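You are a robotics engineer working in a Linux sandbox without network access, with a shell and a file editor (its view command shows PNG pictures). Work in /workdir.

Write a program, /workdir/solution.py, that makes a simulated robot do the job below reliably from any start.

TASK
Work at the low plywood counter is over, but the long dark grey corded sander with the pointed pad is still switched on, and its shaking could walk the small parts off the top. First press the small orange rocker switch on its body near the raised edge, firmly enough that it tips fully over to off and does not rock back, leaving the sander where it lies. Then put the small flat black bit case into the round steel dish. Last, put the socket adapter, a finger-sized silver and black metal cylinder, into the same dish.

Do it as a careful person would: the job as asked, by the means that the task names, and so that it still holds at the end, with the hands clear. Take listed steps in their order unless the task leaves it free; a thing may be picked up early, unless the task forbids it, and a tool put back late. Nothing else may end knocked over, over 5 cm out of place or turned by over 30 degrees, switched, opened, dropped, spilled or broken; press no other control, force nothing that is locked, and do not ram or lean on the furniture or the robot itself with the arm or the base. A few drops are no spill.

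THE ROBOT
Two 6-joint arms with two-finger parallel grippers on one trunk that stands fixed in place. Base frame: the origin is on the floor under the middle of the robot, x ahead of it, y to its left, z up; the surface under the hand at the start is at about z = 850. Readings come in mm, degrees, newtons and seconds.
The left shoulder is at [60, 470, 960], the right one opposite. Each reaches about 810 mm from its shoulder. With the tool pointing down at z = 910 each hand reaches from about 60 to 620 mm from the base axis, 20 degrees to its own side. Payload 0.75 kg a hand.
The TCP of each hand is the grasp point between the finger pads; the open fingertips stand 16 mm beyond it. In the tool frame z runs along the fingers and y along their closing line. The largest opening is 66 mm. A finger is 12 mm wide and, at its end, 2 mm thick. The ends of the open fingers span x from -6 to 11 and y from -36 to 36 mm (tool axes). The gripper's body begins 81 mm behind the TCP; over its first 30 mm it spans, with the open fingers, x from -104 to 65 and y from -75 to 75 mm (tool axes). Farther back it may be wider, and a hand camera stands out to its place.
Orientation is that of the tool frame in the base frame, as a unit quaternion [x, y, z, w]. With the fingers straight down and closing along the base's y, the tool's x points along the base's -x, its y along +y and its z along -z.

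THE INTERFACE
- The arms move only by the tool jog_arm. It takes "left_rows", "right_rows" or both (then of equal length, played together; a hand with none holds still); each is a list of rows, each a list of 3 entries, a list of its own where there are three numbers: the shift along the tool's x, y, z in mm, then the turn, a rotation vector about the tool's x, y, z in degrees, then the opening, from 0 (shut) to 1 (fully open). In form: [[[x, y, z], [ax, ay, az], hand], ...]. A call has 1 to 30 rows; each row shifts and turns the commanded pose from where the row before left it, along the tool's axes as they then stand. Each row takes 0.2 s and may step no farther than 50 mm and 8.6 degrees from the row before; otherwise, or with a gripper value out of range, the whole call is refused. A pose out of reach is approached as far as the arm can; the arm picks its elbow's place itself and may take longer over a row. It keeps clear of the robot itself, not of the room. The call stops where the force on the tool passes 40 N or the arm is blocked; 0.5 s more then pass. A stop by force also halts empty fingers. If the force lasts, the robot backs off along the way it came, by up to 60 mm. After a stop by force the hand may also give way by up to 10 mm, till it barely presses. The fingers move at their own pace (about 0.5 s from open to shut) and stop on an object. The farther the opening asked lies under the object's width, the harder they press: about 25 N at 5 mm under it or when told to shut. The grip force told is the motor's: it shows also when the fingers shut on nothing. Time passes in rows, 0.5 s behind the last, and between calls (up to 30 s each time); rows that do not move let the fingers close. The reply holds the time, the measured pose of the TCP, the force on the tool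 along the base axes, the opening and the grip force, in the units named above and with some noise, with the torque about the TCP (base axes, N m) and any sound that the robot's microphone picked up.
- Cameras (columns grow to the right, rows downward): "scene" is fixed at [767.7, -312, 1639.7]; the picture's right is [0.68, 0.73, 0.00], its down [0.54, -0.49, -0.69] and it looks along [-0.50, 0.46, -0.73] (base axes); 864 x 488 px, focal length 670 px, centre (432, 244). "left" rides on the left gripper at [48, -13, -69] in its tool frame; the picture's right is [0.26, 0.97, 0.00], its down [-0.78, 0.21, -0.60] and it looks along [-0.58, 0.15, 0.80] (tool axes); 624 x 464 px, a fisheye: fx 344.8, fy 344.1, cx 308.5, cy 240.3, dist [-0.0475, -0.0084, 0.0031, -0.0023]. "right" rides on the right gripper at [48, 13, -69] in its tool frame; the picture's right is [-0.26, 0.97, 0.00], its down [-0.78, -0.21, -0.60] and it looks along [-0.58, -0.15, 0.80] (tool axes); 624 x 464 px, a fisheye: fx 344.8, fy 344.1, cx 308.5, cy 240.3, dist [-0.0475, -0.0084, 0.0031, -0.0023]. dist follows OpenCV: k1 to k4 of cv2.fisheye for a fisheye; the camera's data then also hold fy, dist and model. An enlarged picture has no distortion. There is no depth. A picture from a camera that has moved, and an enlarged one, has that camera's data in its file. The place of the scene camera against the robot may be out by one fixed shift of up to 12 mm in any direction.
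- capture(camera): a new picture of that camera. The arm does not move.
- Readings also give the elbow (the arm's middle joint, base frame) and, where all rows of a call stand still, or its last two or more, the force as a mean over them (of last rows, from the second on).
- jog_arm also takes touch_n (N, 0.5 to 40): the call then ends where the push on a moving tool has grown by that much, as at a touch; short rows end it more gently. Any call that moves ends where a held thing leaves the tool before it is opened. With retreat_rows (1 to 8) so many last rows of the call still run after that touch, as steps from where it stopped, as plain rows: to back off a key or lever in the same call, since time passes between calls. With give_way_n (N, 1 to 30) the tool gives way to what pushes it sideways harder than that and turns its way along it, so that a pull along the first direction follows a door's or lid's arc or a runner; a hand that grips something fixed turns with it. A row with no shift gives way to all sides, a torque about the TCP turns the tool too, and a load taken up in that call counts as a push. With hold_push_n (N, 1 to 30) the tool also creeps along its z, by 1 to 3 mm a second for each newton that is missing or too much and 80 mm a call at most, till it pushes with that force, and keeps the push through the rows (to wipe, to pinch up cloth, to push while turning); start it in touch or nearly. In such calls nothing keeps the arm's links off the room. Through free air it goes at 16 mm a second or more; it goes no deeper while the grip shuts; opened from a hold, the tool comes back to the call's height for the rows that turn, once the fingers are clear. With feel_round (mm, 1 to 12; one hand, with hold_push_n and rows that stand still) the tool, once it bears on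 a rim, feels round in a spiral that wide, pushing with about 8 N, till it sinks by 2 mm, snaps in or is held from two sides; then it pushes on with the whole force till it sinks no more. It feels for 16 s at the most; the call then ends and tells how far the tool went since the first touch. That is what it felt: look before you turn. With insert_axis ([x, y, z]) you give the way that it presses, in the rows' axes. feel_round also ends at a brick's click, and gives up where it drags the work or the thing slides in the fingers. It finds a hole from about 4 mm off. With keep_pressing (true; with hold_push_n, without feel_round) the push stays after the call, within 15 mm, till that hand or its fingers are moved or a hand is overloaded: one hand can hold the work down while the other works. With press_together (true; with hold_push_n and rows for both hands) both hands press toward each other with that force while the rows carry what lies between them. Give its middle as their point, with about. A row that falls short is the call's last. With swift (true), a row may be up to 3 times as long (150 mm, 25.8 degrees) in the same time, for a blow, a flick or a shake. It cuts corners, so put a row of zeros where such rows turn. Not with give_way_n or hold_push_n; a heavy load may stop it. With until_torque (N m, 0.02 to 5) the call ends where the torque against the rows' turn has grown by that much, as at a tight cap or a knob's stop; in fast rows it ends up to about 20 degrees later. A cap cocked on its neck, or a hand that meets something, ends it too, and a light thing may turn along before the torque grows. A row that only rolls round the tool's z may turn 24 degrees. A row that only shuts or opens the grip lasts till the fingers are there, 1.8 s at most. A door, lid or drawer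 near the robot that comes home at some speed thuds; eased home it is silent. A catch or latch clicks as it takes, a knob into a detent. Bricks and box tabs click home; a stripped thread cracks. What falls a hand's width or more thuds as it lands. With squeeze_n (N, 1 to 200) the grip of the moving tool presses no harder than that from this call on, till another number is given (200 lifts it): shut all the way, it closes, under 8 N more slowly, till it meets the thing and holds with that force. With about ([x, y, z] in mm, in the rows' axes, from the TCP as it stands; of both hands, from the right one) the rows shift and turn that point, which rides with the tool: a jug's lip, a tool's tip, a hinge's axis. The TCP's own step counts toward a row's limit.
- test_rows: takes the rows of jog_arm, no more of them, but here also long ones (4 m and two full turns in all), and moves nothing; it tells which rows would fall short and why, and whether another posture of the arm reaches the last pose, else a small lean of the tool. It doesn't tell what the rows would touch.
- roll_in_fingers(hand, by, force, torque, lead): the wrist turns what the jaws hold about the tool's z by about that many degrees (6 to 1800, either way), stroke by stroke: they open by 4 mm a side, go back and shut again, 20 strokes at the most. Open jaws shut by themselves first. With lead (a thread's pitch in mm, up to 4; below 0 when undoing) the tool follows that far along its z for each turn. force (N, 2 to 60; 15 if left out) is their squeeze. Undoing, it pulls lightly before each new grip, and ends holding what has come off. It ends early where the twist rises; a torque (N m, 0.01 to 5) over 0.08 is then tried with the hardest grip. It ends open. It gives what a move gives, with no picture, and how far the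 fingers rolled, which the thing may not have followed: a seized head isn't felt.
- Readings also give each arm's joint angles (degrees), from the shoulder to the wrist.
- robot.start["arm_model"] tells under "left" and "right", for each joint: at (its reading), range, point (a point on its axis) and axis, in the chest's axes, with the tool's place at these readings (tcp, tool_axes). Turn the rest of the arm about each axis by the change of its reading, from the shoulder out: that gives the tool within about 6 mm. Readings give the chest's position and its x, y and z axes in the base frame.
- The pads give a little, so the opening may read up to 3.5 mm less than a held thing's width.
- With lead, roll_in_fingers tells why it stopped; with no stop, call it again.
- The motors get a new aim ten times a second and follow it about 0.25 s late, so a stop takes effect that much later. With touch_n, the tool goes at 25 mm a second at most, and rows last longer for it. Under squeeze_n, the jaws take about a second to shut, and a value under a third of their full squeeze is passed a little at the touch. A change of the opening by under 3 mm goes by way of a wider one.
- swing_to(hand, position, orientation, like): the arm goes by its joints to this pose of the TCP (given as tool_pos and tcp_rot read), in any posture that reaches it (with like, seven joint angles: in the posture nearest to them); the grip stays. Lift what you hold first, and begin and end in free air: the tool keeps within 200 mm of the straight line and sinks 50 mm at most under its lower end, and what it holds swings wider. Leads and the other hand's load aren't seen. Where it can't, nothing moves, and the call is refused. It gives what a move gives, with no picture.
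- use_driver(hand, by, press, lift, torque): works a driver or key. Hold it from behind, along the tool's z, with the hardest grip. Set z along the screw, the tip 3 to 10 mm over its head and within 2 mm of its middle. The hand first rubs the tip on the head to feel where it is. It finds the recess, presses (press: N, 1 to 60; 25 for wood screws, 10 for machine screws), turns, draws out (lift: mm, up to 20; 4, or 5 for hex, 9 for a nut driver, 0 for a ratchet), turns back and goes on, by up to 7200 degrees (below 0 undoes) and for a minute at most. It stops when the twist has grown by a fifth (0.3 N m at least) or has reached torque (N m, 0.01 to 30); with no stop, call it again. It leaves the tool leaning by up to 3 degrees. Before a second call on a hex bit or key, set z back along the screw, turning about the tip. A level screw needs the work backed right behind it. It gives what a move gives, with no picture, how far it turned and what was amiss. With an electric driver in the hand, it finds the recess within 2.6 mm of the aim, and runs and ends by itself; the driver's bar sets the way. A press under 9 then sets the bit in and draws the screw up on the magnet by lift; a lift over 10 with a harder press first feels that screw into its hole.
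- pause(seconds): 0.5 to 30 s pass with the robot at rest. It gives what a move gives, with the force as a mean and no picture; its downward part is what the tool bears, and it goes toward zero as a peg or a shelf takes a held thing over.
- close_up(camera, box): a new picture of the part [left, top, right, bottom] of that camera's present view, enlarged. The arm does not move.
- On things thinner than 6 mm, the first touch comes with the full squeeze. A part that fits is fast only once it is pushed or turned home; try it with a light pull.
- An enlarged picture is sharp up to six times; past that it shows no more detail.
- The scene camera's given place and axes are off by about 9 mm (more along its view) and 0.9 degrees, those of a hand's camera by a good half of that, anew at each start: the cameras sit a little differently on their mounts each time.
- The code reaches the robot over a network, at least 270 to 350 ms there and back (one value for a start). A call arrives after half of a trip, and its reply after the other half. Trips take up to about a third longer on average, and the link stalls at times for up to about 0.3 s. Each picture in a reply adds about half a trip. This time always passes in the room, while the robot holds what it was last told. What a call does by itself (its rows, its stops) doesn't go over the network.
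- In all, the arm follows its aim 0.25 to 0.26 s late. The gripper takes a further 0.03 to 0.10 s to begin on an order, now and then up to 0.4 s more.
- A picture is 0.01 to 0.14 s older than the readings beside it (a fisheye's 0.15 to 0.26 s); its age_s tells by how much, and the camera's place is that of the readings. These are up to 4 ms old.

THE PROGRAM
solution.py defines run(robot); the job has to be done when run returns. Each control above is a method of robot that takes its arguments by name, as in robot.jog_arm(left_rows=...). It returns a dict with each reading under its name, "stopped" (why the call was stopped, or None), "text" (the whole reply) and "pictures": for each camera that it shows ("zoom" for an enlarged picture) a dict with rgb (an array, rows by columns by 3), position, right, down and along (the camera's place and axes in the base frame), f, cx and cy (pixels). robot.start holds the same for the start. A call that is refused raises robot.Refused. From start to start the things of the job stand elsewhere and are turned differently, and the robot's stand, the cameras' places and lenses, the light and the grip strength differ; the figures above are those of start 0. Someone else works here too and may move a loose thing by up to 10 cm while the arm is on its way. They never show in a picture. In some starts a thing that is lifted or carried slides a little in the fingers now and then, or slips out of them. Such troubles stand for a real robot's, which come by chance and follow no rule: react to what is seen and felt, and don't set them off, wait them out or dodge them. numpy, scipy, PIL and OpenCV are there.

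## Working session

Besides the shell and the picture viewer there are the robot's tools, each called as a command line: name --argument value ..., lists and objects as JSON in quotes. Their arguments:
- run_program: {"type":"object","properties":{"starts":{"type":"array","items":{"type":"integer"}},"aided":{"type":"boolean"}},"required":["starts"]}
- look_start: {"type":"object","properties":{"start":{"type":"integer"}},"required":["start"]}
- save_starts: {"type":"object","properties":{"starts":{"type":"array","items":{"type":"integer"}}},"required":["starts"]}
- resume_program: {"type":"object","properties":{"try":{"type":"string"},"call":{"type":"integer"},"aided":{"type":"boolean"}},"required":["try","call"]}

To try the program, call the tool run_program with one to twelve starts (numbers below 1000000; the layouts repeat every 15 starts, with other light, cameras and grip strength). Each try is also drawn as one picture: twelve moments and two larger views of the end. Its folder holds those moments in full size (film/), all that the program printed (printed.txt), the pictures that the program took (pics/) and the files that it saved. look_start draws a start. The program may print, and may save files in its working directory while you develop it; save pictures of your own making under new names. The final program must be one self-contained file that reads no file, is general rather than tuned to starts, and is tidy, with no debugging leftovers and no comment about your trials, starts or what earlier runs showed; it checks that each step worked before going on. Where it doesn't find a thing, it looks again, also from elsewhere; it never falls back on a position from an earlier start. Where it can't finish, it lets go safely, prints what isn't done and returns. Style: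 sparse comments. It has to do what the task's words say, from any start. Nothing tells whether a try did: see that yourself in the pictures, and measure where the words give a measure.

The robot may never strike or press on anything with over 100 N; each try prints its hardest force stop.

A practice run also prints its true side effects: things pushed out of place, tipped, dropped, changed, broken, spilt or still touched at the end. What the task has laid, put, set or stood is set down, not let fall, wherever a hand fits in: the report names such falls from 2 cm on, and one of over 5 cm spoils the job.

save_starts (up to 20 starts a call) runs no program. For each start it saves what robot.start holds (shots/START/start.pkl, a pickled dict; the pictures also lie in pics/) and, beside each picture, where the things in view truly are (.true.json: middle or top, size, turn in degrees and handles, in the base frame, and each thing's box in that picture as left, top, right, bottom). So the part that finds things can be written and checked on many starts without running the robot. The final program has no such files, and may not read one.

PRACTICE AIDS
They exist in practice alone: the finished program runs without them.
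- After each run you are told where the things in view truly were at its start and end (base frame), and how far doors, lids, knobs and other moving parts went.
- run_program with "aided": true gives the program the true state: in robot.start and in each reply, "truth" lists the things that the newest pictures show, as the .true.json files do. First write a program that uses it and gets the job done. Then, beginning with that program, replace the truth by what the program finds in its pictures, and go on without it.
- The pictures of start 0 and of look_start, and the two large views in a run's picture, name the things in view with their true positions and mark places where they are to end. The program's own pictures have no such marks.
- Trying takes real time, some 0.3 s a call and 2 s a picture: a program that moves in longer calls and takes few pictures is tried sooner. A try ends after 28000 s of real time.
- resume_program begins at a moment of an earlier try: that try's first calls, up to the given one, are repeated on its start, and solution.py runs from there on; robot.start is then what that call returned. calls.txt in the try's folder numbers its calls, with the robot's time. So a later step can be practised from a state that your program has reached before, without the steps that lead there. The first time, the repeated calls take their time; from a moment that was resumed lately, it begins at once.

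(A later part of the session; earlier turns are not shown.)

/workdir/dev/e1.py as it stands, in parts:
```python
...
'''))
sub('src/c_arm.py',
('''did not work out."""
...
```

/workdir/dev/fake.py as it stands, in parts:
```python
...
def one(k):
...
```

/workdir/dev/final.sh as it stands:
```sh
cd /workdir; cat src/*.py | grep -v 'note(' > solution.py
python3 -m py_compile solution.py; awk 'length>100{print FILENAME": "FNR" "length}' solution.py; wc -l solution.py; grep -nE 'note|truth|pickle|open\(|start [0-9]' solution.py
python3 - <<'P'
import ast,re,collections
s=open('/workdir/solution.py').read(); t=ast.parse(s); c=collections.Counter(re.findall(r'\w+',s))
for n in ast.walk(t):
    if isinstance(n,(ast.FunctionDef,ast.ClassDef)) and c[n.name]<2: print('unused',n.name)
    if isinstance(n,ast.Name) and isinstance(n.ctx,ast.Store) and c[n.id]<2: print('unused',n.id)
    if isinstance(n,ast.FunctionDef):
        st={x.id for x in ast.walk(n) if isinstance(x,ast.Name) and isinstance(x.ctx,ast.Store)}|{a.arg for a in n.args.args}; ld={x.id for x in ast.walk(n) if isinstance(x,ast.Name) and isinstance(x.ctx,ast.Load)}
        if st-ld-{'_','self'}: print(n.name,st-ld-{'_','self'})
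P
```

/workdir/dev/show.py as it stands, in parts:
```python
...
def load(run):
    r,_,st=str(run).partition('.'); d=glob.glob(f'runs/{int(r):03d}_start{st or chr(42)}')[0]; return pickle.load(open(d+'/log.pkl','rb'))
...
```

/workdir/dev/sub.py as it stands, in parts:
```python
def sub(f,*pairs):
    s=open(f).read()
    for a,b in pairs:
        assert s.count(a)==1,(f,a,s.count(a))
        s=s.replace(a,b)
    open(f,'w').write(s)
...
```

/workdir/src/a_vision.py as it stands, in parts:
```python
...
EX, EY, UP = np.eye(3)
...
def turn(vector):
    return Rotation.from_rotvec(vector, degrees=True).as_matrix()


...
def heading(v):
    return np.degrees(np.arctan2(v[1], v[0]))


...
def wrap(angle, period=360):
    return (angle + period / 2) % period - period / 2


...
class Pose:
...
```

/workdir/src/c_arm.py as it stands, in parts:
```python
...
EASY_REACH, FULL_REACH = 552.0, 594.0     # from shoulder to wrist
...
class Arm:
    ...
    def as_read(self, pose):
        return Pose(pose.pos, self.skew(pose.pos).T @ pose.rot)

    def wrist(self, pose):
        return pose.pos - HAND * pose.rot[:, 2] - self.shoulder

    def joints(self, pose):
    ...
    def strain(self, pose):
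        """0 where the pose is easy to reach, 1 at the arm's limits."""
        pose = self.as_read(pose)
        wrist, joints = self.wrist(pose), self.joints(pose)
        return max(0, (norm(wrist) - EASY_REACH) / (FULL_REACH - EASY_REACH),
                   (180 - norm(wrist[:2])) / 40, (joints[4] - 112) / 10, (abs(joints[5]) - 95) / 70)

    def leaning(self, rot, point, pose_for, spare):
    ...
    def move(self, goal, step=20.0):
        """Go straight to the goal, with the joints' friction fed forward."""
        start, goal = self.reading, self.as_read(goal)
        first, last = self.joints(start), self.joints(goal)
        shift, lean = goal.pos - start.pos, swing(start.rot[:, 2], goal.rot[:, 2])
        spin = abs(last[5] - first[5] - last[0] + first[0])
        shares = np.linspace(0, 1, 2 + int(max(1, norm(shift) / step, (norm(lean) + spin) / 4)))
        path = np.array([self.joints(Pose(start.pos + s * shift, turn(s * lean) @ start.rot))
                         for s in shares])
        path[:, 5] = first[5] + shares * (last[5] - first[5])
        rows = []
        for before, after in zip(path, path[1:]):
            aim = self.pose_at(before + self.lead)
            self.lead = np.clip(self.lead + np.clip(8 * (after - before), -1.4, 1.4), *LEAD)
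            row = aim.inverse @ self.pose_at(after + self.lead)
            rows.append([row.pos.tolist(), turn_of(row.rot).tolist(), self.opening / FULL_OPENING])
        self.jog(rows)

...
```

```bash
cd /workdir; sed -n 66,88p runs/021_start25/trace.txt | cut -c1-200; sed -n 104,175p runs/021_start25/trace.txt | cut -c1-200; cat dev/fake1.py dev/sub.py; python3 - <<'P'
import pickle,glob
s=pickle.load(open(sorted(glob.glob('shots/*/start.pkl'))[0],'rb'))
m=s['arm_model']['left']
for k,v in m.items():
    print(k,v)
P
```

```text
33 # relay left left [410.  70. 850.] -78.81 inf 0.25
33 # relay left left [410.  70. 850.] 11.19 144.15 0.25
33 # relay left left [410.  70. 850.] -108.81 inf 0.25
33 # relay left left [410.  70. 850.] 41.19 147.12 0.0
33 # relay left right [440. -20. 850.] 49.82 inf 95.36
33 # relay left right [440. -20. 850.] 79.82 138.75 95.36
33 # relay left right [440. -20. 850.] 19.82 inf 108.5
33 # relay left right [440. -20. 850.] 109.82 138.75 95.36
33 # relay left right [440. -20. 850.] -10.18 156.28 108.5
33 # relay left right [440. -20. 850.] 139.82 138.75 153.68
34 l tip [ 269.2  224.9 1020.1] e [ 2.9  1.2 -3.9] lead [ 0.6 -0.5] F [-9. 11. -7.] w 65.7 
35 # mount left [-5.3  0.   5.4] 0.65
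35 # sight dish [301.3 186.5 870.4] -3.67 0.82 0.89 [ 0.  -0.2  0. ]
35 # tilt left [0.3 0.6 0.1] [301.8 186.5 870.5]
35 # mount left [-5.3  0.   5.4] 0.65
36 l tip [511.1  95.5 960.4] e [-2.1  2.3 -3. ] lead [ 0.6 -0.5] F [-17.   9.  -1.] w 65.7 
37 # mount left [-5.2  1.   5.3] 0.85
37 # sight bit case [553.8 -10.8 856.2] 98.14 1.0 1.0 [-0.1  0.4  0. ]
37 # hold left 40.0 -90.0
38 l tip [547.6  32.4 884.9] e [ 2.3 -0.8 -2.8] lead [ 0.6 -0.5] F [-23.  16.   1.] w 65.7 
39 # sight bit case [554.6  -8.9 856.7] 97.68 0.86 1.0 [ 2.3  0.6 -0. ]
39 # tilt left [1.  0.7 0.8] [555.3  -8.5 856.2]
40 l tip [553.1   5.3 871.9] e [0.8 0.5 2.3] lead [ 0.6 -0.5] F [-26.  17.   1.] w 65.7 
52    TRUE bit case [558.0, -12.0, 931.0] 99.0 5
52 l tip [557.2 -12.6 922.8] e [ 1.8 -1.2  5.5] lead [-1.5  0.3] F [ 29. -19.  -2.] w 39.3 
53    TRUE bit case [555.0, -13.0, 930.0] 99.0 4
53 l tip [557.2 -12.6 922.8] e [-0.9 -1.6  4.5] lead [-0.6  0.3] F [ 20. -14.   1.] w 39.3 
54    TRUE bit case [557.0, -10.0, 927.0] 99.0 4
54 l tip [557.2 -12.6 922.8] e [0.4 0.8 0.9] lead [0.6 0.3] F [ 7. -4.  3.] w 39.3 
55    TRUE bit case [558.0, -10.0, 925.0] 99.0 5
55 l tip [557.6 -11.8 917. ] e [ 1.9 -0.3  4.9] lead [0.6 0.3] F [ 7. -3.  6.] w 39.3 
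56    TRUE bit case [556.0, -10.0, 916.0] 99.0 4
56 l tip [557.6 -11.8 915.4] e [-0.4  0.4 -2.1] lead [0.6 0.3] F [-4.  3.  4.] w 39.3 
57    TRUE bit case [556.0, -11.0, 911.0] 99.0 4
57 l tip [557.6 -11.8 906.3] e [-1.1 -0.6  1.7] lead [ 0.6 -0.5] F [-25.  16.  -0.] w 39.3 
58    TRUE bit case [555.0, -10.0, 904.0] 99.0 4
58 l tip [557.6 -11.8 901.4] e [-1.2 -0.1 -0.1] lead [0.6 0.3] F [ 7. -5.  4.] w 39.3 
59    TRUE bit case [557.0, -11.0, 898.0] 99.0 4
59 l tip [557.6 -11.8 894.9] e [ 0.3 -1.3  0.1] lead [ 0.6 -0.5] F [-18.  12.   0.] w 39.3 
60    TRUE bit case [558.0, -10.0, 893.0] 99.0 4
60 l tip [557.6 -11.8 888.4] e [1.1 0.1 1.4] lead [-0.9  0.3] F [ 17. -12.   1.] w 39.3 
61    TRUE bit case [557.0, -10.0, 886.0] 99.0 5
61 l tip [557.6 -11.8 883.2] e [ 0.2  0.2 -0.4] lead [0.3 0.3] F [ 8. -5.  4.] w 39.3 
62    TRUE bit case [557.0, -10.0, 879.0] 99.0 4
62 l tip [557.6 -11.8 876.1] e [ 0.1 -0.4 -0.5] lead [ 0.6 -0.5] F [-20.  15.   2.] w 39.3 
63    TRUE bit case [555.0, -10.0, 869.0] 99.0 3
63 l tip [557.6 -11.8 869.1] e [-1.1 -0.2 -3.3] lead [0.6 0.3] F [-9.  6.  2.] w 39.3 
64    TRUE bit case [556.0, -11.0, 862.0] 99.0 4
64 l tip [557.6 -11.8 860. ] e [-0.4 -0.7 -1.2] lead [0.6 0.3] F [12. -8.  4.] w 39.3 
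65    TRUE bit case [557.0, -10.0, 861.0] 99.0 4
65 l tip [557.6 -11.8 853.2] e [0.2 0.1 5.2] lead [ 0.6 -0. ] F [-26.  18.   2.] w 39.3 
66 l tip [557.6 -11.8 852.9] e [ 1.  -0.6  5.6] lead [0.6 0.2] F [-10.   8.   8.] w 39.3 
67    TRUE bit case [558.0, -11.0, 861.0] 99.0 4
67 l tip [557.6 -11.8 852.9] e [ 1.2 -0.9  5.3] lead [0.6 0.3] F [-1.  1.  8.] w 39.3 
68    TRUE bit case [557.0, -10.0, 858.0] 99.0 0
69 l tip [559.1 -13.3 961.9] e [ -1.5   2.6 -19.6] lead [-1.5 -0.5] F [-2.  1. -9.] w 48.3 
70 l tip [557.7 -10.6 961.8] e [ 0.7 -1.1  1.4] lead [-1.5  0.3] F [ 25. -17.  -0.] w 48.3 
70 # costs 145.15 left
72 l tip [ 296.4  517.  1044. ] e [-2.9 -1.   1.7] lead [-1.5  0.3] F [13.  2.  5.] w 65.9 
73 # relay left left [410.  70. 850.] -48.81 inf 0.25
73 # relay left left [410.  70. 850.] -18.81 inf 0.25
73 # relay left left [410.  70. 850.] -78.81 inf 0.25
73 # relay left left [410.  70. 850.] 11.19 144.5 0.25
73 # relay left left [410.  70. 850.] -108.81 inf 0.25
73 # relay left left [410.  70. 850.] 41.19 147.5 0.0
73 # relay left right [440. -20. 850.] 49.82 inf 95.19
73 # relay left right [440. -20. 850.] 79.82 140.19 95.19
73 # relay left right [440. -20. 850.] 19.82 inf 107.85
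73 # relay left right [440. -20. 850.] 109.82 140.19 95.19
73 # relay left right [440. -20. 850.] -10.18 158.09 107.85
73 # relay left right [440. -20. 850.] 139.82 140.19 153.51
74 l tip [ 269.4  224.5 1040.5] e [ 2.8  4.7 -3.4] lead [ 0.6 -0.5] F [-9. 10. -9.] w 65.9 
75 # sight dish [303.2 188.5 869.9] -5.38 0.79 0.9 [-0.3  0.5  0. ]
75 # tilt left [0.5 0.8 0.8] [301.8 187.5 869.9]
76 l tip [507.2 110.2 968.9] e [-2.5 -3.2 -3.5] lead [ 0.6 -0.5] F [-17.   9.  -1.] w 65.9 
77 # sight bit case [556.8  -9.3 855.6] 98.23 1.0 1.0 [-0.6  0.5  0. ]
77 # hold left 40.0 -75.0
78 l tip [539.6  30.8 884.3] e [ 1.   1.  -1.3] lead [ 0.6 -0.5] F [-18.  15.   1.] w 65.9 
79 # sight bit case [555.8  -4.1 857.6] 97.64 0.87 1.0 [ 0.6  0.1 -0. ]
79 # tilt left [1.3 1.5 1.2] [556.1  -3.1 856.8]
80 l tip [550.9   9.3 872.9] e [ 1.2 -0.6 -0.1] lead [ 0.6 -0.5] F [-22.  17.   0.] w 65.9 
81 # sight bit case [556.9  -7.7 857.2] 98.88 0.97 1.0 [-1.9  0.5  0. ]
82 # spot socket adapter [451.6 -97.1 861. ] -64.14 0.0
82 # spot socket adapter [295.8 129.7 861. ] 3.21 0.0
82 # spot socket adapter [ 436.9 -156.9  861. ] -143.48 0.0
82 # spot socket adapter [ 482.8 -186.4  861. ] -119.98 0.0
82 # spot dish [314.6 206.8 871. ] -3.38 0.65
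84 l tip [556.9  -7.7 873.7] e [0.2 0.6 0.2] lead [ 0.6 -0.5] F [-25.  19.   0.] w 65.9 
85 l tip [556.9  -7.7 867.5] e [ 0.3 -0.4  1.5] lead [0.6 0.3] F [1. 0. 5.] w 65.9 
86 l tip [556.9  -7.7 864.2] e [-1.  -0.8  1.1] lead [0.6 0.3] F [ 1. -2.  5.] w 65.9 
87 l tip [556.9  -7.7 860. ] e [-0.4  0.2 -0.4] lead [0.6 0.3] F [ 5. -5.  6.] w 65.9 
88 l tip [556.9  -7.7 854.7] e [ 0.1  1.5 -0.4] lead [0.6 0.3] F [-22.  18.   5.] w 65.9 
89    TRUE bit case [558.0, -10.0, 858.0] 105.0 0
90    TRUE bit case [556.0, -10.0, 912.0] 105.0 1
90 l tip [557.9  -6.1 921.1] e [ -1.4   0.3 -12.4] lead [-1.5 -0.5] F [-1.  2. -9.] w 41.6 
import sys; sys.path.insert(0,'dev')
from fake import *
import builtins
for k in map(int,sys.argv[2:]):
    out=[]; S['note']=lambda *a,**kw:out.append(' '.join(str(round(float(x),1)) if isinstance(x,(float,np.floating)) else str(x) for x in a))
    _sd=Job.set_down
    def sd(s,a,spot): out.append(f'DOWN {a.load.name} {spot.pos} {spot.yaw:.0f} tilt {a.tilt}'); _sd(s,a,spot)
    Job.set_down=sd; r=one(k); Job.set_down=_sd; print(r); print(*[o for o in out if not o.startswith('borne')][:int(sys.argv[1])],sep=' | ')
def sub(f,*pairs):
    s=open(f).read()
    for a,b in pairs:
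        assert s.count(a)==1,(f,a,s.count(a))
        s=s.replace(a,b)
    open(f,'w').write(s)
def between(f,a,b,new):
    s=open(f).read(); i=s.index(a); j=s.index(b,i); open(f,'w').write(s[:i]+new+s[j:])
at [49.4, 3.45, 0.0, 71.11, 0.01, 106.1, 49.29]
range [[-175.0, 175.0], [-104.0, 70.0], [0.0, 0.0], [2.0, 178.0], [-175.0, 175.0], [-105.0, 126.0], [-175.0, 175.0]]
point [[60.0, 470.0, -48.0], [60.0, 470.0, 0.0], [60.0, 470.0, 0.0], [110.4, 411.2, 295.9], [235.9, 264.8, 349.1], [298.6, 191.6, 375.7], [297.8, 192.5, 271.0]]
axis [[0.0, 0.0, -1.0], [0.7593, 0.6507, 0.0], [0.0, 0.0, 0.0], [0.7593, 0.6507, 0.0], [-0.6272, 0.7319, -0.2662], [0.7593, 0.6507, -0.0001], [0.0076, -0.0087, 0.9999]]
slides [False, False, False, False, False, False, False]
tcp [297.2, 193.3, 176.0]
tool_axes [[-1.0, 0.0011, 0.0068], [0.0012, 1.0, 0.0087], [-0.0068, 0.0087, -0.9999]]
```

```bash
cd /workdir; cat > dev/sing.py <<'P'
import sys; sys.path.insert(0,'dev')
from fake import *
_mv=S['Arm'].move
def mv(s,goal,step=20.0):
    st=s.reading
    try: _mv(s,goal,step)
    except AssertionError as e:
        g=s.as_read(goal); print(s.side,st.pos,g.pos); print(s.joints(st).round(1)); print(s.joints(g).round(1))
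        lean=S['swing'](st.rot[:,2],g.rot[:,2])
        for t in np.linspace(0,1,9): print('  ',s.joints(Pose(st.pos+t*(g.pos-st.pos),turn(t*lean)@st.rot)).round(1))
        raise
S['Arm'].move=mv
print(one(1210))
P
python3 dev/sing.py; sed -n 175,215p runs/021_start25/trace.txt | cut -c1-200; sed -n 1,5p runs/021_start25/calls.txt | cut -c1-300
```

```text
left [287.9 181.5 962.7] [287.9 181.5 872.7]
[-52.3 -94.9 126.6   4.6  14.4  -4.3]
[ -52.3  -80.   131.6  141.8    1.9 -141.7]
   [-52.3 -94.9 126.6   4.6  14.4  -4.3]
   [-52.3 -93.3 127.5   5.3  12.5  -5.1]
   [-52.3 -91.7 128.4   6.3  10.5  -6.1]
   [-52.3 -90.  129.1   7.7   8.6  -7.6]
   [-52.3 -88.2 129.8  10.    6.6  -9.9]
   [-52.3 -86.2 130.3  14.3   4.7 -14.3]
   [-52.3 -84.2 130.9  24.7   2.8 -24.6]
   [-52.3 -82.2 131.3  66.    1.3 -66. ]
   [ -52.3  -80.   131.6  141.8    1.9 -141.8]
(1210, 10, 'bit case', "ASSERT ('row', np.float64(2.5000000000000577), np.float64(9.28768203967479))", np.float64(0.7), 0, {})
90 l tip [557.9  -6.1 921.1] e [ -1.4   0.3 -12.4] lead [-1.5 -0.5] F [-1.  2. -9.] w 41.6 
91    TRUE bit case [559.0, -10.0, 928.0] 106.0 1
91 l tip [557.9  -6.1 921.1] e [ 0.9 -0.2  3.2] lead [-1.5 -0.1] F [ 31. -23.  -1.] w 41.6 
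92    TRUE bit case [559.0, -10.0, 928.0] 105.0 1
92 # held [-0.4  1.1 13.9] [-2.2  1.6 17. ] [ 0.6  0.  14.6] 0.41 0.72 [ 2.9 -3.6 -3.8]
93    TRUE bit case [559.0, -11.0, 946.0] 105.0 2
93 l tip [559.3  -6.6 946.1] e [-0.3 -0.1 -4.4] lead [-1.5  0.3] F [ 24. -18.  -1.] w 41.6 
94    TRUE bit case [286.0, 180.0, 959.0] 91.0 2
94 l tip [287.7 186.6 945.9] e [-1.2 -2.7  9.3] lead [-1.5  0.3] F [ 12. -12.  -2.] w 41.4 
95    TRUE bit case [285.0, 183.0, 947.0] 91.0 1
95 l tip [287.7 186.6 945.9] e [-2.1  0.3 -2.3] lead [ 0.6 -0.5] F [-10.   4.  -2.] w 41.4 
96    TRUE bit case [285.0, 184.0, 946.0] 91.0 1
96 # spot dish [314.3 206.7 871. ] -2.3 0.51
97 # follow [305.4 188.1 869.8] [ 3.7  0.6 -0.1] 0.9 0.47
98    TRUE bit case [292.0, 184.0, 941.0] 91.0 1
98 l tip [291.4 187.2 936.9] e [0.9 0.9 0.4] lead [0.6 0.2] F [-1.  1.  4.] w 41.4 
99    TRUE bit case [291.0, 185.0, 934.0] 91.0 1
99 l tip [291.4 187.2 930.4] e [0.7 1.7 0.1] lead [0.6 0.3] F [3. 0. 7.] w 41.4 
100    TRUE bit case [290.0, 182.0, 926.0] 91.0 0
100 l tip [291.4 187.2 923.7] e [-0.3 -1.4 -0.8] lead [0.6 0.3] F [2. 1. 8.] w 41.4 
101    TRUE bit case [290.0, 183.0, 920.0] 91.0 0
101 l tip [291.4 187.2 916.2] e [-0.5 -0.3  0.5] lead [0.6 0.3] F [ 2. -2.  7.] w 41.4 
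102    TRUE bit case [292.0, 184.0, 912.0] 91.0 1
102 l tip [291.4 187.2 909.9] e [ 1.7  0.  -0.9] lead [0.6 0.3] F [1. 2. 6.] w 41.4 
103    TRUE bit case [291.0, 183.0, 906.0] 91.0 1
103 l tip [291.4 187.2 902.4] e [ 0.2 -0.6  0.5] lead [0.6 0.3] F [2. 1. 6.] w 41.4 
104    TRUE bit case [290.0, 184.0, 900.0] 91.0 1
104 l tip [291.4 187.2 896.1] e [-0.8 -0.3  0.9] lead [0.6 0.3] F [ 2. -2.  6.] w 41.4 
105    TRUE bit case [291.0, 185.0, 891.0] 91.0 1
105 l tip [291.4 187.2 890.1] e [ 0.2  1.2 -2.2] lead [0.6 0.3] F [1. 0. 4.] w 41.4 
106    TRUE bit case [292.0, 185.0, 886.0] 92.0 0
106 l tip [291.4 187.2 881.5] e [1.2 0.6 1.8] lead [0.6 0.3] F [2. 0. 4.] w 41.4 
107    TRUE bit case [289.0, 184.0, 880.0] 91.0 1
107 l tip [291.4 187.2 876.4] e [-1.2 -0.2  0.4] lead [0.6 0.3] F [-0.  2.  5.] w 41.4 
108    TRUE bit case [291.0, 183.0, 875.0] 91.0 1
108 l tip [291.4 187.2 871.6] e [ 0.4 -1.6 -0. ] lead [0.6 0.3] F [ 2. -2.  7.] w 41.4 
109    TRUE bit case [291.0, 183.0, 872.0] 92.0 0
109 l tip [291.4 187.2 866.3] e [ 0.7 -1.   2.7] lead [0.6 0.3] F [ 0. -2.  8.] w 41.2 
110    TRUE bit case [292.0, 182.0, 872.0] 92.0 0
110 l tip [291.4 187.2 862.4] e [ 1.8 -1.7  6.2] lead [0.6 0.3] F [-4. -0. 17.] w 41.0 
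110 # borne [ 1.8 -1.7  0.8]
1 0.2 s capture
2 4.7 s jog_arm
3 10.5 s jog_arm
4 10.9 s capture
5 15.0 s jog_arm
```

```bash
cd /workdir; python3 - <<'P'
import sys; sys.path.insert(0,'dev')
from sub import *
sub('src/c_arm.py',
("""        wrist, joints = self.wrist(pose), self.joints(pose)
        return max(0, (norm(wrist) - EASY_REACH) / (FULL_REACH - EASY_REACH),
                   (180 - norm(wrist[:2])) / 40, (joints[4] - 112) / 10, (abs(joints[5]) - 95) / 70)
""",
"""        wrist, (twist, bend, roll) = self.wrist(pose), self.joints(pose)[3:]
        return max(0, (norm(wrist) - EASY_REACH) / (FULL_REACH - EASY_REACH),
                   (180 - norm(wrist[:2])) / 40, (abs(roll) - 95) / 70,
                   (bend - 112) / 10, (16 - bend * np.cos(np.radians(twist))) / 10)
"""),
("""        spin = abs(last[5] - first[5] - last[0] + first[0])
        shares = np.linspace(0, 1, 2 + int(max(1, norm(shift) / step, (norm(lean) + spin) / 4)))
        path = np.array([self.joints(Pose(start.pos + s * shift, turn(s * lean) @ start.rot))
                         for s in shares])
        path[:, 5] = first[5] + shares * (last[5] - first[5])
""",
"""        spin = last[5] - first[5] - last[0] + first[0]      # the way round that the wrist can go
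        spin += wrap(heading(goal.rot[:, 0] @ turn(lean) @ start.rot) - spin)
        count = 2 + int(max(1, norm(shift) / step, (norm(lean) + abs(spin)) / 4))
        path = [self.joints(Pose(start.pos + s * shift,
                                 turn(s * lean) @ start.rot @ turn(s * spin * UP)))
                for s in np.linspace(0, 1, count)]
"""))
P
sh dev/mk.sh; head -20 dev/plan.py; python3 dev/sing.py; time OMP_NUM_THREADS=1 python3 dev/fake.py 'range(900,1500)'
```

```text
import sys; sys.path.insert(0,'dev')
from show import *
import json
N={'detail sander':SANDER,'steel parts dish':DISH,'bit case':CASE,'socket adapter':ADAPTER}
def truth(s):
    T={}
    for k in range(s%15,60,15):
      for f in glob.glob(f'shots/{k}/pics/*.true.json'):
        d=json.load(open(f)); L=d if isinstance(d,list) else d.get('things') or []
        T.update({t['name']:t for t in L if 'size' in t and 'centre' in t})
    return T
def job(s):
    class R: start=pickle.load(open(f'shots/{s}/start.pkl','rb'))
    j=Job(R); j.take_turn=lambda a:a; v=View(R.start['pictures']['scene']); v.solid=0*v.solid; j.scene=lambda:v
    T=truth(s); j.places={th:th.lying(T[n]['centre'],T[n]['yaw']) for n,th in N.items()}; return j
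def sim(j):
    out=''
    for th in (CASE,ADAPTER):
        for k in range(4):
            a,relay=j.plan(th); spots=relay or j.dish_spots(th); c,g=j.best_hold(a,th,spots)
(1210, 10, 'bit case', 'ok', np.float64(0.7), 2, {})
1060 10 bit case ok 0.65 3 {"the left hand can't get at the bit case": 4}
1090 10 socket adapter ok 0.7 3 {"the left hand can't get at the bit case": 1}
1202 2 bit case ok 0.71 3 {"the left hand can't get at the bit case": 1}
1240 10 socket adapter ok 0.69 2 {"the left hand can't get at the bit case": 1}
0 of 600
real	3m36.766s
user	7m8.613s
sys	0m1.064s
```

```bash
cd /workdir; grep -nE "# (costs|hold|borne|inside|SETBACK|follow|held)" runs/021_start82/trace.txt | cut -c1-200; tail -3 runs/021_start82/calls.txt; echo; grep -nE "TRUE dish" -B3 runs/021_start10/trace.txt | cut -c1-200 | head -60
```

```text
32:25 # costs 94.48 right
49:29 # hold right 10.0 90.0
67:43 # held [ 2.2 -0.7  8.9] [ 1.4 -1.1 10.5] [ 2.8  0.  10.2] 0.82 0.74 [-0.5  0.1 -0.2]
92:55 # borne [1.2 1.7 1.3]
95:57 # costs 5.64 left
105:62 # hold left 0.0 -90.0
125:76 # held [ 2.1 -0.1  8.2] [ 0.4  0.5 11.2] [ 2.4  0.  11.2] 0.87 0.78 [ 1.8  0.1 -0.1]
133:81 # follow [354.7 194.9 871.3] [-3.  -0.5 -0.2] 0.96 0.43
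152:90 # borne [ 0.4  0.7 -2.1]
160:94 # inside bit case [-13.   8.   1.] 64.0 0.55
165:94 # costs 76.25 left
182:98 # hold right 15.0 -90.0
201:113 # held [ 9.5 -0.5 11.4] [10.7  0.2  8.7] [9.7 0.  9. ] 0.58 0.59 [ 1.9 -4.2  1. ]
226:125 # borne [ 1.8  1.4 -1.6]
229:127 # costs 0.5 left
234:130 # inside bit case [-13.   8.   1.] 64.0 0.52
237:132 # hold left 0.0 90.0
254:147 # held [-5.3  1.1  7.5] [-5.9  1.3  8.4] [-4.3  0.   8.4] 0.71 0.67 [-1.4  0.9 -0.4]
262:152 # follow [355.1 193.3 871.6] [-1.5  0.4 -0.1] 0.87 0.37
282:162 # borne [ 0.2 -0.1 -3.7]
289:166 # inside bit case [-14.   8.   1.] 64.0 0.51
290:166 # inside socket adapter [ 25. -13.   4.] -116.0 0.47
165 287.6 s jog_arm
166 288.0 s capture
167 293.6 s jog_arm
```

```bash
cd /workdir; python3 dev/fake1.py 75 1060 | tr '|' '\n' | grep -v "left right" | cut -c1-150; grep -n "dish" runs/021_start10/trace.txt | head -30 | cut -c1-160; cat dev/rec.py
```

```text
(1060, 10, 'bit case', 'ok', np.float64(0.65), 3, {"the left hand can't get at the bit case": 4})
costs 116.6 left 
 relay left left [300. 310. 850.] -33.7 133.5 0.2 
 relay left left [300. 310. 850.] -3.7 117.3 0.2 
 relay left left [300. 310. 850.] -63.7 115.8 0.2 
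 relay left left [300. 310. 850.] 26.3 122.5 0.2 
 relay left left [300. 310. 850.] -93.7 120.2 0.2 
 relay left left [300. 310. 850.] 56.3 125.4 0.0 
 SETBACK the left hand can't get at the bit case 
 costs inf left 
 relay left left [300. 340. 850.] -28.4 inf 0.2 
 relay left left [300. 340. 850.] 1.6 inf 0.2 
 relay left left [300. 340. 850.] -58.4 inf 0.2 
 relay left left [300. 340. 850.] 31.6 inf 0.2 
 relay left left [300. 340. 850.] -88.4 inf 0.2 
 relay left left [300. 340. 850.] 61.6 inf 0.0 
 SETBACK the left hand can't get at the bit case 
 costs inf left 
 relay left left [300. 340. 850.] -28.4 inf 0.2 
 relay left left [300. 340. 850.] 1.6 inf 0.2 
 relay left left [300. 340. 850.] -58.4 inf 0.2 
 relay left left [300. 340. 850.] 31.6 inf 0.2 
 relay left left [300. 340. 850.] -88.4 inf 0.2 
 relay left left [300. 340. 850.] 61.6 inf 0.0 
 SETBACK the left hand can't get at the bit case 
 costs inf left 
 relay left left [300. 340. 850.] -28.4 inf 0.2 
 relay left left [300. 340. 850.] 1.6 inf 0.2 
 relay left left [300. 340. 850.] -58.4 inf 0.2 
 relay left left [300. 340. 850.] 31.6 inf 0.2 
 relay left left [300. 340. 850.] -88.4 inf 0.2 
 relay left left [300. 340. 850.] 61.6 inf 0.0 
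 SETBACK the left hand can't get at the bit case 
 costs inf left 
 relay left left [300. 340. 850.] -28.4 inf 0.2 
 relay left left [300. 340. 850.] 1.6 inf 0.2 
 relay left left [300. 340. 850.] -58.4 inf 0.2 
 relay left left [300. 340. 850.] 31.6 inf 0.2 
 relay left left [300. 340. 850.] -88.4 inf 0.2 
 relay left left [300. 340. 850.] 61.6 inf 0.0 
 hold left 35.0 -75.0 
 DOWN bit case [300.  340.  858.8] 62 tilt [-2.8 -2.7 -2.8] 
 costs 0.0 left 
 hold left 0.0 -90.0 
 DOWN bit case [291.4 189.7 870. ] 70 tilt [-2.8 -2.7 -2.8] 
 costs 48.9 left
2:1 # spot dish [306.4 183.4 871. ] -2.04 0.66
35:27 # sight dish [301.4 186.1 870.6] -1.76 0.83 0.87 [-0.1 -0.5  0. ]
50:34 # spot dish [304.2 183.5 871. ] -1.41 0.44
68:48 # spot dish [306.  183.6 871. ] -0.34 0.62
99:66 # sight dish [305.2 185.8 870.7] -0.01 0.86 0.86 [ 0.1  0.4 -0. ]
108:67 # sight dish [304.1 186.  870.9] 0.68 0.88 0.85 [-0.4 -0.2  0. ]
120:75 # spot dish [306.6 183.4 871. ] -2.52 0.63
138:89 # spot dish [305.8 183.8 871. ] -2.87 0.66
162:100    TRUE steel parts dish [303.0, 185.0, 871.0] 76.0 0
166:103 # sight dish [300.6 185.9 870.3] 0.9 0.9 0.86 [-0.1 -1.2  0. ]


import pickle
np.set_printoptions(precision=1,suppress=True,linewidth=200)
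class Rec:
    def __init__(s,robot):
        s.r=robot; s.start=robot.start; s.Refused=robot.Refused; s.log=[('start',{},robot.start)]; s.T={}; s.up(robot.start); s.f=open('trace.txt','w'); s.notes=[]
    def up(s,o):
        for t in o.get('truth') or []: s.T[t['name']]=t
    def __getattr__(s,n):
        f=getattr(s.r,n)
        def g(**k):
            o=f(**k); s.log.append((n,k,o)); old=dict(s.T); s.up(o)
            for m in('bit case','socket adapter','steel parts dish','detail sander'):
                key=lambda t:t and (t['centre'],t['yaw'],t['tilt'])
                if key(old.get(m))!=key(s.T.get(m)): s.say('   TRUE',m,*key(s.T[m]))
            if o.get('heard') or o.get('stopped'): s.say('   EVENT',o.get('heard'),o.get('stopped'))
            return o
        return g
    def save(s): pickle.dump((s.log,s.notes),open('log.pkl','wb')); s.f.close()
    def say(s,*a): print(len(s.log)-1,*[round(float(x),2) if isinstance(x,(float,np.floating)) else x for x in a],file=s.f,flush=True)
def note(*a,view=None,parts=None,**more):
    REC.say('#',*a)
    if view is not None: REC.notes.append(dict(i=len(REC.log)-1,a=[x for x in a if isinstance(x,(str,float,np.floating))],pic=view.picture,eye=view.eye,axes=view.axes,hidden=np.packbits(view.hidden>0),parts=parts,**{k:(v.pos,v.rot) if isinstance(v,Pose) else v for k,v in more.items()}))
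_move=Arm.move
def move(s,goal,step=20.):
    try: _move(s,goal,step)
    finally:
        o=s.robot.log[-1][2]; ex=[l for l in o['text'].split('\n') if not l.startswith(('t:','left_','right_','chest','left joints','right joints','heard'))]
        s.robot.say(s.side[0],'tip',goal.pos+goal.rot@TIP,'e',s.tool.pos-goal.pos,'lead',s.lead[[1,2]],'F',np.array(s.force).round(),'w',s.width,ex or '')
Arm.move=move
_run=globals().get('run') or (lambda r:Job(r).do())
def run(robot):
    global REC
    REC=Rec(robot)
    try: _run(REC)
    except Exception as e:
        import traceback; REC.say('CRASH',traceback.format_exc()); raise SystemExit(repr(e))
    finally: REC.save()
```

```bash
cd /workdir; sed -n 97,170p runs/021_start10/trace.txt | cut -c1-170; ls runs/021_start10/film
```

```text
65 l tip [ 272.   223.7 1000.5] e [-0.2 -0.6  0.1] lead [-1.3 -0.5] F [-2.  3. -9.] w 65.9 
66 # mount left [6.4 6.5 1.9] 0.61
66 # sight dish [305.2 185.8 870.7] -0.01 0.86 0.86 [ 0.1  0.4 -0. ]
66 # tilt left [0.6 0.  0.5] [304.1 186.  870.5]
66 # mount left [6.4 6.5 1.9] 0.61
66 # inside bit case [-9. 11.  1.] 68.0 0.6
66 # spot bit case [180.6 170.  858. ] 89.28 0.25
66 # spot bit case [252.8 198.9 858. ] 61.66 0.14
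66 # spot bit case [368.8 214.9 858. ] 135.06 0.14
66 # spot bit case [341.6 120.3 858. ] 23.72 0.08
66 # costs 20.1 left
67 # sight dish [304.1 186.  870.9] 0.68 0.88 0.85 [-0.4 -0.2  0. ]
67 # tilt left [ 0.5 -0.5  0.5] [304.7 184.9 871.3]
67 # inside bit case [-9. 11.  1.] 68.0 0.58
68 l tip [246.9 -41.5 977.5] e [ 1.3  0.1 -7.6] lead [ 0.6 -0.5] F [-6. 26. -7.] w 65.9 
69 # sight socket adapter [315.5 -56.6 859.9] -13.36 0.8 1.0 [-0.1  1.1  0. ]
69 # hold left 15.0 90.0
70 l tip [288.8 -50.3 904.3] e [-0.8 -1.3  5.6] lead [ 0.6 -0.5] F [-6. 13.  1.] w 65.9 
71 l tip [288.8 -50.3 904.3] e [-0.  -0.3 -1.8] lead [0.6 0.3] F [-1.  1.  3.] w 65.9 
72 # sight socket adapter [315.1 -56.3 857.5] -13.69 0.8 1.0 [ 0.   4.4 -0. ]
72 # tilt left [-0.4  0.4  0.5] [313.8 -55.8 856.9]
73 l tip [307.8 -54.3 880.1] e [-2.6 -0.  -1.3] lead [ 0.6 -0.5] F [-5. 13.  1.] w 65.9 
74 # sight socket adapter [313.3 -56.1 858.1] -13.7 0.84 1.0 [ 0.2  2.3 -0. ]
75 # spot dish [306.6 183.4 871. ] -2.52 0.63
77 l tip [305.5 -54.2 872.1] e [ 0.9 -0.4  4. ] lead [0.1 0.3] F [ 3. -7.  6.] w 48.0 
78 l tip [305.5 -54.2 870.2] e [ 0.6  0.7 -1.8] lead [0.2 0.3] F [ 4. -7.  6.] w 48.0 
79 l tip [305.5 -54.2 863.1] e [-1.1  0.6 -2.5] lead [0.6 0.3] F [ 0. -6.  6.] w 48.0 
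80 l tip [305.5 -54.2 856.6] e [ 0.9  2.1 -2.7] lead [0.6 0.3] F [-4.  9.  3.] w 48.0 
81 l tip [305.5 -54.2 852.5] e [ 0.5  0.9 -0.3] lead [0.6 0.1] F [-9. 26. -0.] w 48.2 
82    TRUE socket adapter [311.0, -58.0, 861.0] -13.0 1
83    TRUE socket adapter [311.0, -58.0, 921.0] -13.0 0
83 l tip [306.2 -54.9 919.2] e [-0.4 -0.7 -6.5] lead [-1.5 -0.5] F [  0.   2. -11.] w 20.9 
84    TRUE socket adapter [311.0, -59.0, 930.0] -13.0 1
84 l tip [306.2 -54.9 919.2] e [-0.6 -1.4  1.9] lead [-1.5  0.3] F [ 12. -34.   1.] w 20.9 
85 # held [-4.8 -0.2 10.2] [-6.1  0.3 12.5] [-5.4  0.  12.3] 0.41 0.54 [ 0.1 -0.5 -0.1]
86    TRUE socket adapter [333.0, 153.0, 937.0] -103.0 2
87    TRUE socket adapter [335.0, 176.0, 936.0] -111.0 1
87 l tip [336.3 180.4 922.4] e [0.7 1.8 4.2] lead [-1.5  0.3] F [ 14. -12.  -3.] w 20.9 
88    TRUE socket adapter [334.0, 176.0, 932.0] -111.0 2
88 l tip [336.3 180.4 922.4] e [-0.6  1.8  1. ] lead [ 0.6 -0.5] F [-8.  8. -0.] w 20.9 
89    TRUE socket adapter [334.0, 176.0, 931.0] -111.0 2
89 # spot dish [305.8 183.8 871. ] -2.87 0.66
90    TRUE socket adapter [334.0, 175.0, 932.0] -111.0 2
90 # follow [302.2 185.5 871.3] [-2.5  0.7 -0. ] 0.67 0.31
91    TRUE socket adapter [332.0, 172.0, 925.0] -111.0 2
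91 l tip [333.9 181.1 916.8] e [ 0.7 -2.9 -1. ] lead [0.6 0.3] F [ 4. -1.  6.] w 20.9 
92    TRUE socket adapter [331.0, 175.0, 918.0] -111.0 2
92 l tip [333.9 181.1 909.3] e [-0.6 -0.1 -0.3] lead [0.6 0.3] F [ 2. -3.  7.] w 20.9 
93    TRUE socket adapter [332.0, 175.0, 912.0] -111.0 1
93 l tip [333.9 181.1 902.5] e [0.1 0.3 0.3] lead [0.6 0.3] F [ 1. -2.  6.] w 20.9 
94    TRUE socket adapter [332.0, 175.0, 906.0] -111.0 2
94 l tip [333.9 181.1 896.4] e [0.5 0.  0.3] lead [0.6 0.3] F [ 3. -1.  7.] w 20.9 
95    TRUE socket adapter [331.0, 174.0, 898.0] -111.0 2
95 l tip [333.9 181.1 890.1] e [-0.6 -1.2 -0.6] lead [0.6 0.3] F [ 0. -0.  4.] w 20.9 
96    TRUE socket adapter [331.0, 176.0, 893.0] -111.0 2
96 l tip [333.9 181.1 883.2] e [-0.5  0.9  1. ] lead [0.6 0.3] F [ 2. -2.  6.] w 20.9 
97    TRUE socket adapter [332.0, 175.0, 885.0] -111.0 2
97 l tip [333.9 181.1 877.5] e [ 0.6  0.  -1.2] lead [0.6 0.3] F [ 2. -3.  6.] w 20.9 
98    TRUE socket adapter [331.0, 174.0, 880.0] -111.0 1
98 l tip [333.9 181.1 870. ] e [-0.6 -0.3  1.4] lead [0.6 0.3] F [ 1. -3.  5.] w 20.9 
99    TRUE socket adapter [332.0, 175.0, 875.0] -111.0 1
99 l tip [333.9 181.1 864.4] e [ 0.5 -0.1  1.6] lead [0.6 0.3] F [ 3. -0. 12.] w 20.9 
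99 # borne [ 0.5 -0.1 -3.4]
100    TRUE bit case [291.0, 196.0, 872.0] 71.0 0
100    TRUE socket adapter [336.0, 174.0, 874.0] -111.0 22
100    TRUE steel parts dish [303.0, 185.0, 871.0] 76.0 0
101    TRUE socket adapter [335.0, 175.0, 874.0] -110.0 22
101 l tip [335.  180.8 958.6] e [-0.4  0.4 -2.6] lead [-1.5 -0.5] F [ -0.   0. -10.] w 29.8 
102 l tip [ 269.8  223.6 1001.3] e [-0.1 -0.2  1. ] lead [-1.5  0.3] F [ 10. -10.   1.] w 65.8 
103 # sight dish [300.6 185.9 870.3] 0.9 0.9 0.86 [-0.1 -1.2  0. ]
103 # tilt left [ 0.5 -0.5  0.5] [303.7 185.5 871. ]
103 # inside bit case [-11.  10.   1.] 72.0 0.53
103 # inside socket adapter [ 32. -12.   4.] -108.0 0.65
103 # spot socket adapter [489.3 154.  861. ] -66.72 0.3
00_0s.png
01_10s.png
02_21s.png
03_37s.png
04_57s.png
05_72s.png
06_84s.png
07_102s.png
08_115s.png
09_136s.png
10_147s.png
11_168s.png
```

```bash
cd /workdir; sh dev/final.sh
```

```text
1153 solution.py
unused __matmul__
unused __add__
```

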